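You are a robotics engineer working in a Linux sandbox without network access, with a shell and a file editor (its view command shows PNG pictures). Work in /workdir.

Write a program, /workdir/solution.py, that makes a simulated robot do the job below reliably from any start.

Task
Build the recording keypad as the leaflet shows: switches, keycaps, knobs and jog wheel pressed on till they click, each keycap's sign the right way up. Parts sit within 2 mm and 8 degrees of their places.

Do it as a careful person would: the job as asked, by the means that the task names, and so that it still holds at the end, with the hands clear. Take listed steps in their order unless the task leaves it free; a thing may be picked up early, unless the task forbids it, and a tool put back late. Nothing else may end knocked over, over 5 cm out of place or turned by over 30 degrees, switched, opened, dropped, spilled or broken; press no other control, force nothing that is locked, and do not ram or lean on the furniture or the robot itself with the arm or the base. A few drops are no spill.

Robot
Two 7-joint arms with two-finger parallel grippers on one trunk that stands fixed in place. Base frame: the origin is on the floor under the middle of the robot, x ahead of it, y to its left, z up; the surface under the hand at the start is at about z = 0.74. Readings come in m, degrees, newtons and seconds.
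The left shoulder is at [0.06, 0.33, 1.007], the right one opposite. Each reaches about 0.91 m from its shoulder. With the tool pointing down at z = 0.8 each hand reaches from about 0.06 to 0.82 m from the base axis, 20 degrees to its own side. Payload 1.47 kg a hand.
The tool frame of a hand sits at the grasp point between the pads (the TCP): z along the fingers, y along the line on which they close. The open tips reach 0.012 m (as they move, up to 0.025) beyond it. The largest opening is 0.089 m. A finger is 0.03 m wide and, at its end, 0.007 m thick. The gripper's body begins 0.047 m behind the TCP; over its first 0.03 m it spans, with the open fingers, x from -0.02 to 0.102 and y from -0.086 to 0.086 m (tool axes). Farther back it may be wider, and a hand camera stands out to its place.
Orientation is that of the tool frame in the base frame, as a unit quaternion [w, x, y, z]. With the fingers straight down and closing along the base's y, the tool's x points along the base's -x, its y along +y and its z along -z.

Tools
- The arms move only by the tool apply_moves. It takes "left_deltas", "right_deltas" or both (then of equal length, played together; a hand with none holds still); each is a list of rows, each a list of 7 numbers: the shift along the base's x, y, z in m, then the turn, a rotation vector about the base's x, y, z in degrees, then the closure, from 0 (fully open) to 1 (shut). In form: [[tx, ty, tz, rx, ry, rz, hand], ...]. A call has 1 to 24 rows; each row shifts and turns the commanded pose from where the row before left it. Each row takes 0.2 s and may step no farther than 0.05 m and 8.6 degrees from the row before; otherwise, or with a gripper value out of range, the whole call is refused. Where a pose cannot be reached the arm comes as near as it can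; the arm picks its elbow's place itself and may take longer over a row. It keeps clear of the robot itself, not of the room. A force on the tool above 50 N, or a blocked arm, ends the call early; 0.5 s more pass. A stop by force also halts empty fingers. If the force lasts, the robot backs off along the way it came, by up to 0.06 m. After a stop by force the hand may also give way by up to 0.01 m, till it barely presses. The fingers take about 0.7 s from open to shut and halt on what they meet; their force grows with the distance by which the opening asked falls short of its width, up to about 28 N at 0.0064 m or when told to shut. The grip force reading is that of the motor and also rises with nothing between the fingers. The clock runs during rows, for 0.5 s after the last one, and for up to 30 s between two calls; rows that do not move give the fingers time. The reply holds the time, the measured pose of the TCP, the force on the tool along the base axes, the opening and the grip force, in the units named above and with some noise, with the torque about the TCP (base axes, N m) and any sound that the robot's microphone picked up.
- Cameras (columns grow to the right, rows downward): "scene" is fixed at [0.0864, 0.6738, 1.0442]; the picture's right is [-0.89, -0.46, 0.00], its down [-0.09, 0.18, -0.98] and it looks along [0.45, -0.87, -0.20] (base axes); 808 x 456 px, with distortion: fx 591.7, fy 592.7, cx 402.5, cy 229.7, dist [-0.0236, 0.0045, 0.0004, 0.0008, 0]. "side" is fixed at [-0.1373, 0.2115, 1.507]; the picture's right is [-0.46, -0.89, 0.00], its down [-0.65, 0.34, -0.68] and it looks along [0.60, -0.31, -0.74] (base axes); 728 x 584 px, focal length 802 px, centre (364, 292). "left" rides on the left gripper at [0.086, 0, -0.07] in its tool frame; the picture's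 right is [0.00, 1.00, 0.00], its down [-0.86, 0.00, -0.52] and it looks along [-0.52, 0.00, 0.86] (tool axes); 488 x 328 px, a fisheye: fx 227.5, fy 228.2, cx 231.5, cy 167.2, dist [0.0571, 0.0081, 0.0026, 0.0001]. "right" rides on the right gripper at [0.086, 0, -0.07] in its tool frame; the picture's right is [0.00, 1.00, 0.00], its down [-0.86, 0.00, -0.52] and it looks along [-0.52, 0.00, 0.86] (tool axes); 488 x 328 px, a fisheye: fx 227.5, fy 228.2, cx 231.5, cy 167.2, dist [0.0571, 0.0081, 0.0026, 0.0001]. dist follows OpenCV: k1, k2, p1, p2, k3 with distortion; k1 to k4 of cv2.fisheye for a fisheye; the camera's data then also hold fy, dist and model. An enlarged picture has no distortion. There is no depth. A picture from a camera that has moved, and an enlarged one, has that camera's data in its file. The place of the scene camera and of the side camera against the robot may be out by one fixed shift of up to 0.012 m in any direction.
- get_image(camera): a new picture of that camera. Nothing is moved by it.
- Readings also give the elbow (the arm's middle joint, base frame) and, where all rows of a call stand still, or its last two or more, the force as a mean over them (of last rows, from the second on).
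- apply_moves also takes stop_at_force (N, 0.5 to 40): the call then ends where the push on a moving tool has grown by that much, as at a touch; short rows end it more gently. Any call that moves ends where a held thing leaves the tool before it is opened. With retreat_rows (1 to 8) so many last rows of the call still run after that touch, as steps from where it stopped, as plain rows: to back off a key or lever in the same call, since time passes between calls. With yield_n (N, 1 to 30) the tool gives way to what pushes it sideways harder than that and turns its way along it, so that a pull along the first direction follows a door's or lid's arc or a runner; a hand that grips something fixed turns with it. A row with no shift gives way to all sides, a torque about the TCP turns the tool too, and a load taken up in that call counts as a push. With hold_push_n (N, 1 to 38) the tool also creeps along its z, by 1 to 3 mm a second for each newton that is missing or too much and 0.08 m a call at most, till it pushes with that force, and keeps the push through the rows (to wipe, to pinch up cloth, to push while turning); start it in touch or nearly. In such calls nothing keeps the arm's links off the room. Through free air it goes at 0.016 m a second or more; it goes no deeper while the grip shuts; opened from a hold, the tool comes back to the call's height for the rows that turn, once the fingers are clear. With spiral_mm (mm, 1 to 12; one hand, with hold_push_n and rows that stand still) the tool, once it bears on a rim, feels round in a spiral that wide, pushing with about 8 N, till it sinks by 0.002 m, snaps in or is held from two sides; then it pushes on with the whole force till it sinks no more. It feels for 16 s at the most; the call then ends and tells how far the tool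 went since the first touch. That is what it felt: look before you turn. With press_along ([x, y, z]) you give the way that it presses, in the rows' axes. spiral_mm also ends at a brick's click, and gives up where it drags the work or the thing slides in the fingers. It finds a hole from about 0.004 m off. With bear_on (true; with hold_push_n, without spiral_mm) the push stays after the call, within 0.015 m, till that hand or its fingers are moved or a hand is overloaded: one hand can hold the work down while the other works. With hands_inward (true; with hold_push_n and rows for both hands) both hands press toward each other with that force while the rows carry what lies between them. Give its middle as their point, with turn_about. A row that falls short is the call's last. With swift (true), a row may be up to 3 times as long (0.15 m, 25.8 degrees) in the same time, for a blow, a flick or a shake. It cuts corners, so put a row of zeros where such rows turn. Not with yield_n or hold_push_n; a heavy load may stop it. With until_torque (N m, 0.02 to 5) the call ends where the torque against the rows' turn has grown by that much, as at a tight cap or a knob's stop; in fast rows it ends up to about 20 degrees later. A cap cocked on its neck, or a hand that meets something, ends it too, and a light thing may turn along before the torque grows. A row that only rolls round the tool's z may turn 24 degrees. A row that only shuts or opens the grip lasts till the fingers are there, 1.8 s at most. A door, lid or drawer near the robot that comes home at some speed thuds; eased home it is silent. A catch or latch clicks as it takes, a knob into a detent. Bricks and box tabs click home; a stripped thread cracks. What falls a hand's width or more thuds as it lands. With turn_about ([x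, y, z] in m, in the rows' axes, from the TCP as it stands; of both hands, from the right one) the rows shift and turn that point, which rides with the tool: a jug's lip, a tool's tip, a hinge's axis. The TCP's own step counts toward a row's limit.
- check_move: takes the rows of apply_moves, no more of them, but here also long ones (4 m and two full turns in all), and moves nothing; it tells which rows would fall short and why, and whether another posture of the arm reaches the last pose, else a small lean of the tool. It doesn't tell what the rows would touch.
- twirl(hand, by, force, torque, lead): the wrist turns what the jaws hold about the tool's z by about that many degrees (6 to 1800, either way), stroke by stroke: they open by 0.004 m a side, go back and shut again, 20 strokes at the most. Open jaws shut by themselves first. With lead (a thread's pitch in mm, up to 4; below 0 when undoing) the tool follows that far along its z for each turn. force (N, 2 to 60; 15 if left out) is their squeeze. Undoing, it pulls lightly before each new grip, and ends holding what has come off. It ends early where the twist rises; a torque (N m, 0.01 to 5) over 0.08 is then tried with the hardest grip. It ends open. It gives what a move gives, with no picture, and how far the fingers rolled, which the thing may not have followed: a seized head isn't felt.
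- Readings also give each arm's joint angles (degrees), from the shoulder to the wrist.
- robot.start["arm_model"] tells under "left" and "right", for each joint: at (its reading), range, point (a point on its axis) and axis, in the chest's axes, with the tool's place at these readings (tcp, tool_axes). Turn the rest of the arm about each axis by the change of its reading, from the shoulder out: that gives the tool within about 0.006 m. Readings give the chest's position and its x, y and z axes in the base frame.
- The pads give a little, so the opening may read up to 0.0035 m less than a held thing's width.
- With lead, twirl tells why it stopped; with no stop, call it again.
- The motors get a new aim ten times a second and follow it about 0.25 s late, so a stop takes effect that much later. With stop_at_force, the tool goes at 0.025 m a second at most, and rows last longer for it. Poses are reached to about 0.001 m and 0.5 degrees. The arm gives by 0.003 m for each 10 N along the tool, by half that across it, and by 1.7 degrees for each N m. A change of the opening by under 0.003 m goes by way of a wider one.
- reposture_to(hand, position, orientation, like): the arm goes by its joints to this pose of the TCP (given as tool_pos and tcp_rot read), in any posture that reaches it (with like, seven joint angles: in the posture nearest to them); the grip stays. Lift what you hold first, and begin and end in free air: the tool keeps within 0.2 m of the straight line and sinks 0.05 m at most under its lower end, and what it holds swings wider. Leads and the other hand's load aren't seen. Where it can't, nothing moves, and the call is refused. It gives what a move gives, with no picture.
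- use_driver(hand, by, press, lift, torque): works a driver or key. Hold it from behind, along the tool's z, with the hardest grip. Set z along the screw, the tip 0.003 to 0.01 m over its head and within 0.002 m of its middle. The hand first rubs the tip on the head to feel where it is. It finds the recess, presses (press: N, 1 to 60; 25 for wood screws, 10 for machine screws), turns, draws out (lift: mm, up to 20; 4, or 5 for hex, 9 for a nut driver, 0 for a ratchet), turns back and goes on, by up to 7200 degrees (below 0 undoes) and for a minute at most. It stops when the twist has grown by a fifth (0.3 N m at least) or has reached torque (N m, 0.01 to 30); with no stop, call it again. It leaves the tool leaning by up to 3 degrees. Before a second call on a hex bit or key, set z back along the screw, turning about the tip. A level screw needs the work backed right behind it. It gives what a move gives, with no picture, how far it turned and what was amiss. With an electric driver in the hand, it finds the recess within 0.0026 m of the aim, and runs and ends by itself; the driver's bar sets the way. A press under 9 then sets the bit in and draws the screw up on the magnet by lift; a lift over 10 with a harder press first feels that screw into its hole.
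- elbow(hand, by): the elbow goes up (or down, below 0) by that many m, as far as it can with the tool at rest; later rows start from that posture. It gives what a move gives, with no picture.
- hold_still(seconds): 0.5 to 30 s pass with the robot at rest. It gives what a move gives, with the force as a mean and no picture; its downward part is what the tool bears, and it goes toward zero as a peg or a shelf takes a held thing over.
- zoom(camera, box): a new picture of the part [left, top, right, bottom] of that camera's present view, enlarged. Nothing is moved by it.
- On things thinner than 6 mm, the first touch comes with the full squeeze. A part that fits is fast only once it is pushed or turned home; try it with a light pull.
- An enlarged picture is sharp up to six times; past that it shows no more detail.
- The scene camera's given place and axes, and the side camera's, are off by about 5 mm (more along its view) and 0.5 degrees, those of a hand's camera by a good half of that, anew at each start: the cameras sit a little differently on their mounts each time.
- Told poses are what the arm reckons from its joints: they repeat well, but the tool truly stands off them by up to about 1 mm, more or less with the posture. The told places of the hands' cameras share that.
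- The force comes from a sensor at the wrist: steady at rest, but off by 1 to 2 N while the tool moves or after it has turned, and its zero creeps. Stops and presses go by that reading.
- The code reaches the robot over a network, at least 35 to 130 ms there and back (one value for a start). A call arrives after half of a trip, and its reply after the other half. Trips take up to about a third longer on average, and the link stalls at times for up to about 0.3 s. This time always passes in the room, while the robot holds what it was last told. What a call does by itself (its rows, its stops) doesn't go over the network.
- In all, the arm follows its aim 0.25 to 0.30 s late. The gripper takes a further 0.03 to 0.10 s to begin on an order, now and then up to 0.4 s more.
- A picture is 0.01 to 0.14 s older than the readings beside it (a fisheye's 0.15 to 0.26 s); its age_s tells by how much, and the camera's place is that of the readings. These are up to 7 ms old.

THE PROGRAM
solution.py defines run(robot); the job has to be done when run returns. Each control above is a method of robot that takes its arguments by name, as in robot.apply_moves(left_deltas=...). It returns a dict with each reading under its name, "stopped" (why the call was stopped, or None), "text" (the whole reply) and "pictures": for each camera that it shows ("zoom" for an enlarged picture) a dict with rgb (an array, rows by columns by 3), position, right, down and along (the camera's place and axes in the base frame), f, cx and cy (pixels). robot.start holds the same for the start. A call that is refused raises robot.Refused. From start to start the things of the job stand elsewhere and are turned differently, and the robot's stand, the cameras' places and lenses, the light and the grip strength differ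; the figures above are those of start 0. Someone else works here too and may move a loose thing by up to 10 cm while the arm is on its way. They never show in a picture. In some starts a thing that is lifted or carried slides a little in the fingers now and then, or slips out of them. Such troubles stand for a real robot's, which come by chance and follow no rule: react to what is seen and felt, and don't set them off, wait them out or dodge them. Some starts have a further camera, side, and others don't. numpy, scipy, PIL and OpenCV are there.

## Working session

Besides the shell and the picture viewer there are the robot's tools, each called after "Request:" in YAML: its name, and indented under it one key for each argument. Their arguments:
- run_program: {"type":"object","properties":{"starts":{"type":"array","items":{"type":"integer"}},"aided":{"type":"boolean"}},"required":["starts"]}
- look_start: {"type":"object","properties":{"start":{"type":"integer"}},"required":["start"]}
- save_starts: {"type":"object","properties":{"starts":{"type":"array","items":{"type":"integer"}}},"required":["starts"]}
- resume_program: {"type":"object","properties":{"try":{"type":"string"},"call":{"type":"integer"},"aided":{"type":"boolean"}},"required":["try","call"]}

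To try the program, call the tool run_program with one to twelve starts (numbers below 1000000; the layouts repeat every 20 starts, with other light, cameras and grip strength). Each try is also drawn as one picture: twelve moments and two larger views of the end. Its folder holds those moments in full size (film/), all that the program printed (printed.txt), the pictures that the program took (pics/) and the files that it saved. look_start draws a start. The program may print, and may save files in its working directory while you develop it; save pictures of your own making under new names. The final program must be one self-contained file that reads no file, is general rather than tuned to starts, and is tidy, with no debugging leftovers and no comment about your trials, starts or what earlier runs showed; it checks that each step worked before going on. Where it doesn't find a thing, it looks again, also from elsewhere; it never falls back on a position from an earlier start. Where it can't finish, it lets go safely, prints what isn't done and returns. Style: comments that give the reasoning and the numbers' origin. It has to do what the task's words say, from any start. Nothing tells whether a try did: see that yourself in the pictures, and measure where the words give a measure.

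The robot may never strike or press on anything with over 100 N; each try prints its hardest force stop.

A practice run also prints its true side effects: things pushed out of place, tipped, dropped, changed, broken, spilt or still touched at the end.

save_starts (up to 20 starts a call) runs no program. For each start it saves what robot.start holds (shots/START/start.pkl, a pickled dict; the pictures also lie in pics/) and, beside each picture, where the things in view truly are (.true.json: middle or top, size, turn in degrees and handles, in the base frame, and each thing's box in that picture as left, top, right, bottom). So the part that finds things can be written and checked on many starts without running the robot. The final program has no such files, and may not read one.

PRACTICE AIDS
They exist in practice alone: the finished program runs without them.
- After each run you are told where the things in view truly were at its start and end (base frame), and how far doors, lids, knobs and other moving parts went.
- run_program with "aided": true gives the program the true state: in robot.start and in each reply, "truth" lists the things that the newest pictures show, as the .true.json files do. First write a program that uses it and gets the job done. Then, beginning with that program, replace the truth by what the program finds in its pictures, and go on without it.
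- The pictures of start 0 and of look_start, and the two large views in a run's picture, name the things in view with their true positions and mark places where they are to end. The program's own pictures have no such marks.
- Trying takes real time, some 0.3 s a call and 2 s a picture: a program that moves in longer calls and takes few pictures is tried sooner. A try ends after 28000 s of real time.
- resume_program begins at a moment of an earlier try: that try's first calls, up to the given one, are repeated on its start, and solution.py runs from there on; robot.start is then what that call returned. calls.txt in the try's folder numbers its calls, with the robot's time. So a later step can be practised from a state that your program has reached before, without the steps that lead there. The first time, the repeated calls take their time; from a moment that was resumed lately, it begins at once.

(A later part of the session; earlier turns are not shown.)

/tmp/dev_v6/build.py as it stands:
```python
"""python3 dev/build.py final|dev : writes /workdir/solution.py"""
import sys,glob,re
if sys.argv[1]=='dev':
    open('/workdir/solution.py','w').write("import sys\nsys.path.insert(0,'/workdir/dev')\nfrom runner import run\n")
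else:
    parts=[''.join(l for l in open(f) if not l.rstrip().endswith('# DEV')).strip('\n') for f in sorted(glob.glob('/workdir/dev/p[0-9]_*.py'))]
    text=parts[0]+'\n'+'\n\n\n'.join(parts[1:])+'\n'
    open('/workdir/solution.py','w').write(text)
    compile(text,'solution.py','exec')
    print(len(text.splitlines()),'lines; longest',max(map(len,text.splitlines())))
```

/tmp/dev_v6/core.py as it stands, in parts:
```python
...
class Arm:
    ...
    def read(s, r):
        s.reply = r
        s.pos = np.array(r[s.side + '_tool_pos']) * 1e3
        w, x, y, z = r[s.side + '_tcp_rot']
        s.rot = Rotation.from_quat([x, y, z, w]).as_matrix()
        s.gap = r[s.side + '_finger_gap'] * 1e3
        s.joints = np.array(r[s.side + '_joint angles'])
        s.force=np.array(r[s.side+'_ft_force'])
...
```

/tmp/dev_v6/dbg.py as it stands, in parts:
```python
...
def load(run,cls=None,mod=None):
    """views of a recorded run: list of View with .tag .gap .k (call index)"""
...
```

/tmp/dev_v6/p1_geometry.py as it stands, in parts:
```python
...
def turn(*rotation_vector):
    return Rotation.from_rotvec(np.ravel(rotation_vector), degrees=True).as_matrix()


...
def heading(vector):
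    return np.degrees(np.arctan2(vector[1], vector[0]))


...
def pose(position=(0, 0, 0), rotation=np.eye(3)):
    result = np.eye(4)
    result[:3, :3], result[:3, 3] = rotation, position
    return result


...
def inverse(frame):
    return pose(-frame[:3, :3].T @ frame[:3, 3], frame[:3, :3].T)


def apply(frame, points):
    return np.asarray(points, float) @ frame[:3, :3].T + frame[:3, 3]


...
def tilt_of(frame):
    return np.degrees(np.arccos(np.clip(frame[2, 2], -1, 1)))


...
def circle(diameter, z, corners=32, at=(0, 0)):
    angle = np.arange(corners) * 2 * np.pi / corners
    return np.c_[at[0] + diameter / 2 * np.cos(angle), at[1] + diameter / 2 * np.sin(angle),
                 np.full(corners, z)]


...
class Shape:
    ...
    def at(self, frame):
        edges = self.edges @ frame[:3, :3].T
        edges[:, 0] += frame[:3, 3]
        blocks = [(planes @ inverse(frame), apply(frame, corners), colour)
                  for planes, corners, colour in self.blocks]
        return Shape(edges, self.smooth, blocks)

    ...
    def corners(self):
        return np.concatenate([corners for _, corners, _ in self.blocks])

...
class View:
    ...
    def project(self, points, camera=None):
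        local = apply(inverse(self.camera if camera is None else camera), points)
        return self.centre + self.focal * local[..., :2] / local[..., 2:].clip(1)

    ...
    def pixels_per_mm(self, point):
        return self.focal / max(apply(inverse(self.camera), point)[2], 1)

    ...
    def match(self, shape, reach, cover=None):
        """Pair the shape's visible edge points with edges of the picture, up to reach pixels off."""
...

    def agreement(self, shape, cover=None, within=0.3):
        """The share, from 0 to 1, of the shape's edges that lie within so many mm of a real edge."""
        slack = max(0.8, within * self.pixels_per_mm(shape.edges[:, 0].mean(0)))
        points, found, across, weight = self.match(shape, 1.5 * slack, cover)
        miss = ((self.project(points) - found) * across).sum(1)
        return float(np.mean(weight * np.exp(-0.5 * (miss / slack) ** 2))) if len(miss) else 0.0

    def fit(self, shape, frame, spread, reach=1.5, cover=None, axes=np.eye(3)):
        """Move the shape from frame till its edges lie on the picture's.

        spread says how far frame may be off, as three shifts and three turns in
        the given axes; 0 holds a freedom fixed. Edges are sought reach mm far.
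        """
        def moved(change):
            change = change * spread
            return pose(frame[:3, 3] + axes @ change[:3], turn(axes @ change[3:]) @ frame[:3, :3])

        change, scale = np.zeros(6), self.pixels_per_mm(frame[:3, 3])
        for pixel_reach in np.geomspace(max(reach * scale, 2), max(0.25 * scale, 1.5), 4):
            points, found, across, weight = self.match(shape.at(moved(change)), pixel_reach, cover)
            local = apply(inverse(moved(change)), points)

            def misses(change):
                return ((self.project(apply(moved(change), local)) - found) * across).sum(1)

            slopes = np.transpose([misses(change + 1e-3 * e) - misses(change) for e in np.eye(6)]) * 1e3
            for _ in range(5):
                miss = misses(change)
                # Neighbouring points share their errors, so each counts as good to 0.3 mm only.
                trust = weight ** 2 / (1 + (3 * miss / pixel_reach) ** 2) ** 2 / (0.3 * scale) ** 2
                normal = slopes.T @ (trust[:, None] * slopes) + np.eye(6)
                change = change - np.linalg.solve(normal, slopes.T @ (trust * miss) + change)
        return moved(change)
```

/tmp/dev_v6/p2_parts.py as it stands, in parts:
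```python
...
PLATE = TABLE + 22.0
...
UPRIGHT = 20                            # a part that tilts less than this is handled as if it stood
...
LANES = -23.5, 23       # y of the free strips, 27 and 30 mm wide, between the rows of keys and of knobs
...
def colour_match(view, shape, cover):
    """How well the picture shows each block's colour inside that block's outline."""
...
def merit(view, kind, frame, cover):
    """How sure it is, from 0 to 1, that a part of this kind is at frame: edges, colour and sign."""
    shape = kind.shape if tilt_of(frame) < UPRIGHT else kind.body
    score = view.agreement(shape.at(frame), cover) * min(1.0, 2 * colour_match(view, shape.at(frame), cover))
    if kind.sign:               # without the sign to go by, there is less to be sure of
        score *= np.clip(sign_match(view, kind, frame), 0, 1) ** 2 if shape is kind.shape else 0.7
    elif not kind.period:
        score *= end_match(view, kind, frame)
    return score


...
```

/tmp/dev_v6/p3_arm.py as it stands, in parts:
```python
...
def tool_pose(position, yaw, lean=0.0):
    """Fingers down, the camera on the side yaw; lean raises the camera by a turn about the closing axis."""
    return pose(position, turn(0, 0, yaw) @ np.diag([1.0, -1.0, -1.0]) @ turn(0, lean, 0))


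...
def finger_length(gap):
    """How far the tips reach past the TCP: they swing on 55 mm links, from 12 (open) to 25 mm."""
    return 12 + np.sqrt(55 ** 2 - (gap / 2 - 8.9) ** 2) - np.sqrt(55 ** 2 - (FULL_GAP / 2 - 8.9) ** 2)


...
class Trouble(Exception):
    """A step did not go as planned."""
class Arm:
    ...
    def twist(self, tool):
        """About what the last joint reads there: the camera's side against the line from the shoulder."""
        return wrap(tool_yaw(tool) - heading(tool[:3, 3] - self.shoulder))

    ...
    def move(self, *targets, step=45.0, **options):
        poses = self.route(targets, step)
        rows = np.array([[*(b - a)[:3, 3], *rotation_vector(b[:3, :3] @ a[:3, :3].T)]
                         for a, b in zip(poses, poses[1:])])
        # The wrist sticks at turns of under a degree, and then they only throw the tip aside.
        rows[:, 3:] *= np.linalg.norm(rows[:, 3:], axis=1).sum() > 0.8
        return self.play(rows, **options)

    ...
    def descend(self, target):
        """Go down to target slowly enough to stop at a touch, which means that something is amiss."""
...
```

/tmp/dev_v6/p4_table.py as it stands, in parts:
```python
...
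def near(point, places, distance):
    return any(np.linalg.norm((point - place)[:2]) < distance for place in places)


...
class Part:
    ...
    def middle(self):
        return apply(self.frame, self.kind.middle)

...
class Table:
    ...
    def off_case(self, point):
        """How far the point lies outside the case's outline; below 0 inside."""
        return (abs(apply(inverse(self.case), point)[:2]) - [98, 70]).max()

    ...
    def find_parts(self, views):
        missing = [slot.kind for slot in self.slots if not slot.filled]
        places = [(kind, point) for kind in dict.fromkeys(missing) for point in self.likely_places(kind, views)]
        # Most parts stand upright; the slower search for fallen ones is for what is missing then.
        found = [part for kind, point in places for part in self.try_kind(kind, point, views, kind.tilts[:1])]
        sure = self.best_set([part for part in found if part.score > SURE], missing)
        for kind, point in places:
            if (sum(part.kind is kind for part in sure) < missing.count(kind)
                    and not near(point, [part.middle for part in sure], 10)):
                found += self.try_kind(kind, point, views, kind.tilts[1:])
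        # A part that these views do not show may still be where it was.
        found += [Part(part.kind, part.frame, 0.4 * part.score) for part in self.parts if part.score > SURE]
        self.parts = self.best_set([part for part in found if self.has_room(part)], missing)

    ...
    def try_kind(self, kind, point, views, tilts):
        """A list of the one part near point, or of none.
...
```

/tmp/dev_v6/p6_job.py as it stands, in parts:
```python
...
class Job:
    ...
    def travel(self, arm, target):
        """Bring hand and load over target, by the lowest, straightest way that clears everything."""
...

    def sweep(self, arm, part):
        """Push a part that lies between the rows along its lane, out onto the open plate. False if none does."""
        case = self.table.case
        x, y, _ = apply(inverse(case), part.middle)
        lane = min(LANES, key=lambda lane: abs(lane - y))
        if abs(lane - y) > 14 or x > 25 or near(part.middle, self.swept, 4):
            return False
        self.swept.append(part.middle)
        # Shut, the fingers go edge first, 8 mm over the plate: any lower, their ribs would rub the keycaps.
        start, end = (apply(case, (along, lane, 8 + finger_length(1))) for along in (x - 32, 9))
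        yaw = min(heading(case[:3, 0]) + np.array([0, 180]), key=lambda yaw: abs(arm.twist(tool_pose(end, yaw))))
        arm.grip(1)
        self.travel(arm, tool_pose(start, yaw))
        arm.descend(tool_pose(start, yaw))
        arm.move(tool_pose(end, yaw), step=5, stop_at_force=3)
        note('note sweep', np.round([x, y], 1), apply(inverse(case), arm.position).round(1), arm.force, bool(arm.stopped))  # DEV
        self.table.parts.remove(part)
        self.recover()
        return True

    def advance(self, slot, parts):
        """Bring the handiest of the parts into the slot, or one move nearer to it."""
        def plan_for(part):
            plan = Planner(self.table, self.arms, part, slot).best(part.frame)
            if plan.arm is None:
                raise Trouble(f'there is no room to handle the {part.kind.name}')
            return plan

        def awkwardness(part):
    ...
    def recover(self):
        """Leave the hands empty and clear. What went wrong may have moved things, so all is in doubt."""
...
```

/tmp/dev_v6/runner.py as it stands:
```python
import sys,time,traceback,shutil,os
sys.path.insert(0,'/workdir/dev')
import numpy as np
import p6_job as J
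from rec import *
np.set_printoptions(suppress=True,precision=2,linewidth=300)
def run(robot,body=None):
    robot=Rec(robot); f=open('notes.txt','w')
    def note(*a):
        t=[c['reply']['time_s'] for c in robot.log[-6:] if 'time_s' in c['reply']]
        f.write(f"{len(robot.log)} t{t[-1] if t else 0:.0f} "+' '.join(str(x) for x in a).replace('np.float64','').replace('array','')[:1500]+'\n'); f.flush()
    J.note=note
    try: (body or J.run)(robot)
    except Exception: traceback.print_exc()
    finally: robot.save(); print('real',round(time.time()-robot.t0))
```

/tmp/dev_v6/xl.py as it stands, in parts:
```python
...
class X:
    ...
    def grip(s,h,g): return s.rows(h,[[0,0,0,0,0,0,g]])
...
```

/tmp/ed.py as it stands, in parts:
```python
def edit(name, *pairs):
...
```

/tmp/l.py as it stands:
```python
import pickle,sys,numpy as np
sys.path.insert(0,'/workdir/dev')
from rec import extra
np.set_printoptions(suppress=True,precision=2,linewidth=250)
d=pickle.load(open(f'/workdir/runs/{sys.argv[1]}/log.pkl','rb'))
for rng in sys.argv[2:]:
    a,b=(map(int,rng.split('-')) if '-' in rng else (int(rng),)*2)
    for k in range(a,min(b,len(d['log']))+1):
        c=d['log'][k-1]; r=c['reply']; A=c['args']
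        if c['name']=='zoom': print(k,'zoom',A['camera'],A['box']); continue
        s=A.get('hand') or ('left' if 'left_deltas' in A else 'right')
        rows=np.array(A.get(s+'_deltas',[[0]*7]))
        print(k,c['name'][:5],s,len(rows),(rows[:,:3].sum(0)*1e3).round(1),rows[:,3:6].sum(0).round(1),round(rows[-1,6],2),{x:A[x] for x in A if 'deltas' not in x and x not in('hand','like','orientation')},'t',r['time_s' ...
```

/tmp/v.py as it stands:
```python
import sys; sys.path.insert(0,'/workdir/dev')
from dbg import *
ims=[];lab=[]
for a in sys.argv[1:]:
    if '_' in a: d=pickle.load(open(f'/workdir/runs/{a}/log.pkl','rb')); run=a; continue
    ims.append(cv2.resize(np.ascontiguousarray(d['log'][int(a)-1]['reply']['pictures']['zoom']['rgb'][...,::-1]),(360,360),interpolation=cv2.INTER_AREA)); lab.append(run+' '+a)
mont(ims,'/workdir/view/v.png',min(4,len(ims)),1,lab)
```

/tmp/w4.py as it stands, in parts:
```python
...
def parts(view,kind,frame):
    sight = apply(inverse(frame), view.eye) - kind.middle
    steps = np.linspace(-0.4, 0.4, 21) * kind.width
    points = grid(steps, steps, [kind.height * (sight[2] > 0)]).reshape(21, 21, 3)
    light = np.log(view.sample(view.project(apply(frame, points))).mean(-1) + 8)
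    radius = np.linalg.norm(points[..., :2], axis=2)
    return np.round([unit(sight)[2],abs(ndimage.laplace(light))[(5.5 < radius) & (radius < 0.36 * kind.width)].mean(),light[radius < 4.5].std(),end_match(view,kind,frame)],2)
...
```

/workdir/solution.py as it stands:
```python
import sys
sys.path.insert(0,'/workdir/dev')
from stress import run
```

```bash
cd /workdir; cat > /tmp/e4.py <<'E'
import sys; sys.path.insert(0,'/tmp')
from ed import edit
edit('p1_geometry.py',
(("    def agreement(self, shape, cover=None, within=0.3):","    def fit(self"),
'''    def agreement(self, shape, cover=None, all_round=False):
        """The share, from 0 to 1, of the shape's edges that lie within 0.3 mm of a real edge.

        With all_round, edges of every direction have to agree, so that one straight line is not enough.
        """
        slack = max(0.8, 0.3 * self.pixels_per_mm(shape.edges[:, 0].mean(0)))
        points, found, across, weight = self.match(shape, 1.5 * slack, cover)
        hits = weight * np.exp(-0.5 * (((self.project(points) - found) * across).sum(1) / slack) ** 2)
        share = float(hits.mean()) if len(hits) else 0.0
        facing = (across @ circle(2, 0, 24)[:12, :2].T) ** 2
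        weakest = (hits @ facing / (facing.sum(0) + 4)).min()       # of a real part, 0.87 of the share or more
        return min(share, weakest / 0.87) if all_round else share

'''))
edit('p2_parts.py',
("""    score = view.agreement(shape.at(frame), cover) * min(1.0, 2 * colour_match(view, shape.at(frame), cover))
""","""    score = view.agreement(shape.at(frame), cover, all_round=tilt_of(frame) > UPRIGHT)
    score *= min(1.0, 2 * colour_match(view, shape.at(frame), cover))
"""))
edit('p4_table.py',
("""                found += self.try_kind(kind, point, views, kind.tilts[1:])
""","""                propped = (30,) * bool(self.off_case(point) < 0)        # with one side on a switch
                found += self.try_kind(kind, point, views, kind.tilts[1:] + propped)
"""))
edit('p6_job.py',
(("    def sweep(self, arm, part):","    def advance(self"),
'''    def sweep(self, arm, part):
        """Slide a part that lies between the rows along its lane, out onto the open plate. False if it cannot."""
        case = self.table.case
        x, y, _ = apply(inverse(case), part.middle)
        lane = min(LANES, key=lambda lane: abs(lane - y))
        if abs(lane - y) > 14 or x > 25 or near(part.middle, self.swept, 4):
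            return False
        self.swept.append(part.middle)
        if part.propped or not (part.upright or part.kind.period):
            # What leans or rolls is pushed from behind. Any lower, the fingers' ribs would rub the keycaps.
            way, height, options = [(x - 32, lane), (9, lane)], 8, {'stop_at_force': 3}
        else:
            # Pushed, a square part turns and catches on a key. So it is drawn by its top, first to the lane's middle.
            way = [(x, (lane + y) / 2)] * 5 + [(along, lane + (lane - y) / 2) for along in (x, 33)]
            height, options = part.corners[:, 2].max() - PLATE + 2, {'hold_push_n': 4}
        yaw = min(heading(case[:3, 0]) + np.array([0, 180]), key=lambda a: abs(arm.twist(tool_pose(part.middle, a))))
        tools = [tool_pose(apply(case, (*point, height + finger_length(1))), yaw) for point in way]
        arm.grip(1)
        self.travel(arm, tools[0])
        arm.descend(tools[0])
        arm.move(*tools, step=7, **options)
        note('note sweep', np.round([x, y], 1), apply(inverse(case), arm.position).round(1), arm.force, options, arm.stopped)  # DEV
        self.table.parts.remove(part)
        self.recover()
        return True

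'''))
E
python3 /tmp/e4.py; python3 dev/build.py final
cat > dev/resume.py <<'E'
"""practice only: carries on an earlier try; /tmp/resume.txt holds 'RUN CALL MAXSURVEYS'"""
import sys,pickle; sys.path.insert(0,'/workdir/dev')
import runner, p6_job as J
from p6_job import *
RUN,CALL,MOST=open('/tmp/resume.txt').read().split(); CALL=int(CALL)
class Shim:
    def __init__(s,r,start): s.r=r; s.start=start
    def __getattr__(s,n): return getattr(s.r,n)
class Resumed(J.Job):
    def __init__(s,robot):
        d=pickle.load(open(f'/workdir/runs/{RUN}/log.pkl','rb')); super().__init__(Shim(robot,d['start']))
        last=[c['reply'] for c in d['log'][:CALL] if 'left_tool_pos' in c['reply']][-1]; del d
        L=[l for l in open(f'/workdir/runs/{RUN}/notes.txt') if int(l.split()[0])<=CALL]
        for a in s.arms:
            a.read(last); a.calibrated=True; a.closure=0.7
            f=[float(x) for x in [l for l in L if ' mount '+a.side in l][-1].split('[')[1].split(']')[0].split()]; a.mount=a.told_mount@pose(f[:3],turn(f[3:6]))
        for l in L:
            if ' home ' in l:
                sl=[x for x in s.table.slots if not x.filled and ' home '+x.kind.name in l]
                if sl: sl[0].filled=sl[0].confirmed=True
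        s.arms[0].clicks=sum(x.filled for x in s.table.slots); s.arms[1].clicks=0; s.goal=s.arms[0].clicks+1
    def look_over(s):
        if s.surveys>=int(MOST): raise Trouble('practice cut off')
        return super().look_over()
    def fill(s,slot):
        super().fill(slot); raise Trouble('practice done')
def body(robot):
    J.Job=Resumed; J.run(robot)
def run(robot): runner.run(robot,body)
E
printf "import sys\nsys.path.insert(0,'/workdir/dev')\nfrom resume import run\n" > solution.py; echo "018_start47 310 4" > /tmp/resume.txt; sed -n '305,312p' runs/018_start47/calls.txt | cut -c1-110; awk '/DROP/{exit} {print}' runs/018_start49/notes.txt | grep -B4 -A3 TROUBLE | cut -c1-140; grep -B3 -A2 "TROUBLE the hand" runs/018_start49/notes.txt | grep -v survey | tail -22 | cut -c1-140
```

```text
1692 lines; longest 120
305 511.6 s apply_moves
306 513.0 s apply_moves
307 514.2 s apply_moves
308 516.0 s apply_moves
309 519.4 s reposture_to
310 521.4 s apply_moves
311 521.5 s zoom
312 521.6 s zoom
150 t248 case 0.69 [461.4 160.1 762.1] -89.6
150 t248 home switch 0.69 [ 0.1  0.  -0.1] 0.3
154 t257 inspect switch 0.81 (([353.4, 378.7, 749.3]), 34, 0) 
154 t257 plan left 12.0 move [347. 388. 775.] tw -67 lean 0 [302. 105. 740.] -60 [11.   0.  25.9]
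156 t262 TROUBLE the hand met something on its way down
179 t281 survey [463.49 159.26 762.  ] -89.6 purple:0.88@249,11 green :0.83@490,-69 white :0.81@338,27 black :0.79@355,-165 red ke:0.79@324,
181 t315 inspect switch 0.82 (([438.1, 376. , 754.3]), 0, 0) 
181 t315 plan left 0.9 seat [438. 376. 780.] tw -97 lean 0 [417. 206. 754.] -70 [ 0.   0.  25.9]
301 t494 inspect purple keycap 0.84 (([489.2, 226.3, 767.5]), 159, 0) 
301 t494 plan left 11.1 seat [486. 227. 790.] tw -8 lean 0 [462. 207. 770.] 108 [ 3.  -0.  22.7]
303 t499 TROUBLE the hand met something on its way down
328 t550 inspect purple keycap 0.83 (([489.3, 226.7, 767.5]), 159, 0) 
--
512 t837 examine 0.62 0.61 92 92
512 t837 inspect green keycap 0.62 (([432.6, 176.8, 770.9]), -4, 92) 
512 t837 plan left 44.4 move [433. 177. 795.] tw 19 lean 0 [382. -89. 749.] 94 [ 0. -0. 24.]
514 t871 TROUBLE the hand met something on its way down
542 t919 examine 0.6 0.6 92 92
--
571 t988 examine 0.61 0.61 92 92
571 t988 inspect green keycap 0.61 (([432.1, 163.5, 771. ]), -10, 92) 
571 t988 plan left 16.5 move [432. 163. 795.] tw 16 lean 0 [389. -92. 749.] 89 [ 0.  0. 24.]
573 t1016 TROUBLE the hand met something on its way down
601 t1064 examine 0.54 0.54 91 92
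--
829 t1425 home teal knob 0.73 [-0.4 -0.1  0. ] 0.0
832 t1432 inspect pink knob 0.77 (([618.7, 464.6, 748.5]), 0, 0) 
832 t1432 plan left 4.0 move [613. 465. 769.] tw -14 lean 15 [302.  85. 740.] -45 [ 0.  0. 21.]
834 t1437 TROUBLE the hand met something on its way down
859 t1473 inspect pink knob 0.71 (([619.2, 465.3, 748.5]), 0, 0) 
```

Request:
resume_program:
  try: "018_start47"
  call: 310

```text
start 47: the program ran to its end; ended at 742 s after 117 calls; force stops 0; side effects: none; picture: runs/019_start47/film.png
truly, at the start (base frame, m): keypad case middle [0.327, -0.088, 0.757], turned -177.0 degrees; key switch middle [0.394, 0.248, 0.754], turned -93.0 degrees; key switch middle [0.392, 0.218, 0.754], turned -93.0 degrees; key switch middle [0.339, 0.163, 0.749], turned -8.0 degrees; key switch middle [0.335, 0.029, 0.749], turned -98.0 degrees; key switch middle [0.444, 0.245, 0.754], turned -93.0 degrees; key switch middle [0.442, 0.215, 0.754], turned -93.0 degrees; key switch middle [0.441, 0.185, 0.754], turned -93.0 degrees; key switch middle [0.44, 0.093, 0.749], turned -38.0 degrees; blue keycap middle [0.477, -0.264, 0.745], turned 144.0 degrees; black keycap middle [0.33, -0.296, 0.745], turned 111.0 degrees; green keycap middle [0.561, -0.221, 0.745], turned -29.0 degrees; red keycap middle [0.315, -0.189, 0.745], turned -96.0 degrees; orange keycap middle [0.52, -0.345, 0.745], turned -140.0 degrees; purple keycap middle [0.411, -0.263, 0.745], turned -13.0 degrees; yellow keycap middle [0.488, -0.195, 0.745], turned -82.0 degrees
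truly, at the end (base frame, m): keypad case middle [0.326, -0.089, 0.757], turned -178.0 degrees; key switch middle [0.347, -0.042, 0.763], turned -88.0 degrees; key switch middle [0.323, -0.088, 0.763], turned -179.0 degrees; key switch middle [0.322, -0.043, 0.763], turned -88.0 degrees; key switch middle [0.398, -0.085, 0.763], turned -88.0 degrees; key switch middle [0.372, -0.041, 0.763], turned -88.0 degrees; key switch middle [0.397, -0.04, 0.763], turned -178.0 degrees; key switch middle [0.348, -0.087, 0.763], turned -178.0 degrees; key switch middle [0.373, -0.086, 0.763], turned 2.0 degrees; blue keycap middle [0.477, -0.264, 0.745], turned 144.0 degrees; black keycap middle [0.33, -0.296, 0.745], turned 111.0 degrees; green keycap middle [0.561, -0.221, 0.745], turned -29.0 degrees; red keycap middle [0.315, -0.189, 0.745], turned -96.0 degrees; orange keycap middle [0.398, -0.085, 0.775], turned -178.0 degrees; purple keycap middle [0.373, -0.086, 0.775], turned -178.0 degrees; yellow keycap middle [0.488, -0.195, 0.745], turned -82.0 degrees
purple keycap: the hand met something on its way down
Stopped early: practice done
Not done: the switch at [-22.  -1.] mm on the case clicked, but was not seen home.
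Not done: the switch at [ 3. -1.] mm on the case clicked, but was not seen home.
Not done: the switch at [-72. -46.] mm on the case clicked, but was not seen home.
Not done: the switch at [-47. -46.] mm on the case clicked, but was not seen home.
Not done: the switch at [-22. -46.] mm on the case clicked, but was not seen home.
Not done: the switch at [  3. -46.] mm on the case clicked, but was not seen home.
Not done: the orange keycap at [-72.  -1.] mm on the case clicked, but was not seen home.
Not done: the yellow keycap at [-22.  -1.] mm on the case is not on.
Not done: the white keycap at [ 3. -1.] mm on the case is not on.
Not done: the blue keycap at [-72. -46.] mm on the case is not on.
Not done: the black keycap at [-47. -46.] mm on the case is not on.
Not done: the green keycap at [-22. -46.] mm on the case is not on.
Not done: the red keycap at [  3. -46.] mm on the case is not on.
Not done: the gold knob at [-68.  47.] mm on the case is not on.
Not done: the teal knob at [-26.  47.] mm on the case is not on.
Not done: the pink knob at [16. 47.] mm on the case is not on.
Not done: the jog wheel at [ 60. -22.] mm on the case is not on.
real 327
```

```bash
cd /workdir; grep -v " hold \| case " runs/019_start47/notes.txt | sed 's/  */ /g' | cut -c1-170; timeout 100 python3 /tmp/l.py 018_start49 155-156 302-303 513-514 833-834 | cut -c1-250; timeout 200 python3 /tmp/v.py 018_start49 154 301 571 832
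```

```text
24 t543 survey [325.79 -86.97 762. ] -178.2 blue k:0.81@477,-263 green :0.80@562,-221 red ke:0.78@316,-187 black :0.77@330,-295 white :0.72@476,-84 jog wh:0.69@595,-334 g
28 t575 inspect purple keycap 0.78 (([336.2, -70.4, 767.5]), -154, 0) 
28 t575 plan right 47.8 move [334. -67. 791.] tw 72 lean 15 [425. 45. 740.] 70 [-10. 0. 21.5]
32 t586 note sweep [-10.9 -16.2] [ 32.3 -27.3 35.7] [-0.4 -2. 8. ] {'hold_push_n': 4} None
56 t609 survey [326.53 -86.91 762. ] -178.2 green :0.82@562,-221 red ke:0.80@316,-187 black :0.77@330,-295 blue k:0.77@478,-264 pink k:0.72@551,132 white :0.71@477,-84 te
58 t631 inspect purple keycap 0.7 (([321.4, -64.2, 767.5]), -153, 0) 
58 t631 plan left 41.2 move [323. -68. 791.] tw -7 lean 15 [ 395. -232. 740.] -49 [-10. 0. 21.5]
60 t636 TROUBLE the hand met something on its way down
83 t658 survey [325.05 -86.65 762. ] -178.1 red ke:0.82@315,-186 black :0.82@331,-294 white :0.79@477,-84 green :0.78@561,-220 yellow:0.78@488,-194 blue k:0.73@477,-263 p
87 t694 inspect purple keycap 0.75 (([321. , -64. , 767.4]), -153, 0) 
87 t694 plan right 44.3 move [319. -60. 791.] tw 70 lean 15 [305. 75. 740.] 57 [-10. 0. 21.5]
91 t704 grip 17.6 [2.1 0.6 2.6] [ -51 -35 92 146 69 54 -127]
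96 t712 down [-0.6 -0. -0.2] 15 [0. 0.3 0.4] True
100 t719 inspect purple keycap 0.82 (([304.1, 75.3, 745.5]), -154, 0) 
100 t719 plan right 0.3 seat [301. 74. 768.] tw -33 lean 0 [372. -84. 770.] -37 [ 3. -0. 22.7]
103 t725 grip 17.6 [-0.4 -0. -0.2] [-51 -62 103 122 71 66 -13]
110 t732 press True [-0.1 0. ] [ 0.1 0.2 -0.9] [-1.6 -1. 4.1] False
114 t735 home purple keycap 0.73 [-0.3 0. -0.1] -0.3
155 apply left 6 [ -8.   10.2 -21.6] [0. 0. 0.] 0.76 {} t 259.4 pos [346.7 387.8 809. ] F [0.6, 0.3, -1.4] gap 21.2 J [-30 -18  21 164  11  33 -76] []
156 apply left 7 [  0.5   0.  -33.8] [0. 0. 0.] 0.76 {'stop_at_force': 4} t 261.6 pos [348.2 388.7 778.8] F [-0.4, -0.3, 1.1] gap 20.8 J [-31 -10  22 164   9  25 -74] ['stopped in row 7 (left hand): the force on the tool changed by as much as was ask
302 apply left 6 [-3.1  1.   0.1] [0. 0. 0.] 0.72 {} t 496.7 pos [486.7 227.  830.5] F [1.2, 0.1, -4.5] gap 24.8 J [ -6   7  20 134  -4  40  -4] []
303 apply left 9 [ -0.3   0.4 -40.3] [0. 0. 0.] 0.72 {'stop_at_force': 4} t 499.2 pos [486.9 226.8 794.9] F [-0.3, 0.0, 0.2] gap 24.8 J [ -5  12  19 135  -7  34  -2] ['stopped in row 9 (left hand): the force on the tool changed by as much as was aske
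513 apply left 6 [0.1 0.9 0.4] [0. 0. 0.] 0.72 {} t 868.5 pos [432.6 175.9 830.4] F [0.4, 0.0, -0.5] gap 25.2 J [ -1   1  24 141  -1  38  19] []
514 apply left 8 [  0.    0.9 -35.5] [0. 0. 0.] 0.72 {'stop_at_force': 4} t 871.0 pos [433.7 177.  797.5] F [0.0, 0.6, 0.4] gap 25.2 J [ -1   6  23 142  -5  32  22] ['stopped in row 8 (left hand): the force on the tool changed by as much as was asked
833 apply left 7 [ -6.4  -0.6 -21.2] [  0.2 -14.9   0. ] 0.72 {} t 1434.0 pos [613.5 464.6 812.1] F [0.2, -0.3, -1.9] gap 23.6 J [-24  24  10 119   0  23 -16] []
834 apply left 9 [ -0.2   0.  -43.3] [0. 0. 0.] 0.72 {'stop_at_force': 4} t 1436.7 pos [613.3 464.1 769.8] F [0.3, 0.4, 0.4] gap 23.6 J [-23  29   9 119  -1  18 -16] ['stopped in row 9 (left hand): the force on the tool changed by as much as was aske
```

View /workdir/view/v.png

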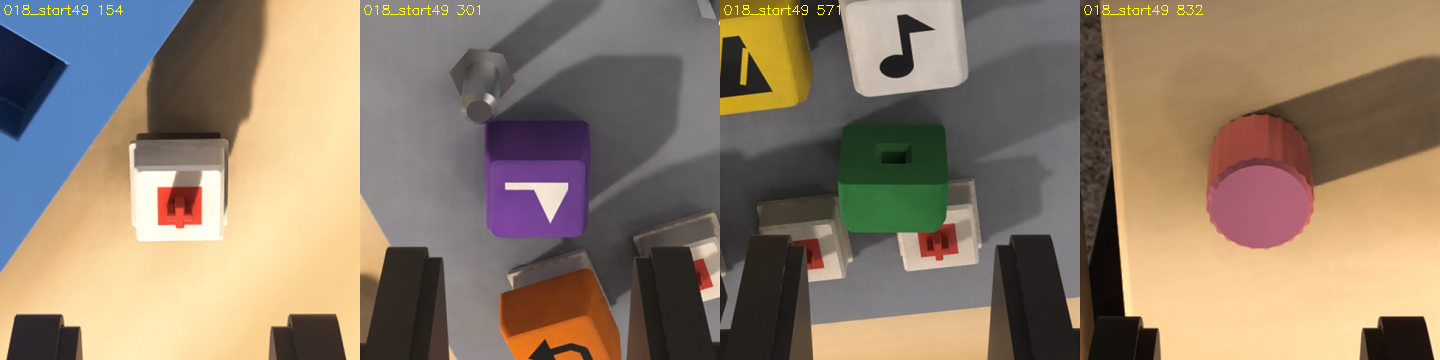

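```bash
cd /workdir; ls; ls dev; cat solution.py; wc -l dev/p*.py
```

```text
data
dev
pics
runs
shots
solution.py
start0
view
__pycache__
ba.py
ba0.pkl
ba1.pkl
ba_t.py
build.py
core.py
dbg.py
med.pkl
mont.py
ov.py
p0_head.py
p1_geometry.py
p2_parts.py
p3_arm.py
p4_table.py
p5_plan.py
p6_job.py
rec.py
replay.py
resume.py
runner.py
stress.py
summ.py
top_black.pkl
top_blue.pkl
top_green.pkl
top_orange.pkl
top_purple.pkl
top_red.pkl
top_white.pkl
top_yellow.pkl
xl.py
import sys
sys.path.insert(0,'/workdir/dev')
from resume import run
    8 dev/p0_head.py
  286 dev/p1_geometry.py
  289 dev/p2_parts.py
  223 dev/p3_arm.py
  263 dev/p4_table.py
  183 dev/p5_plan.py
  461 dev/p6_job.py
 1713 total
```

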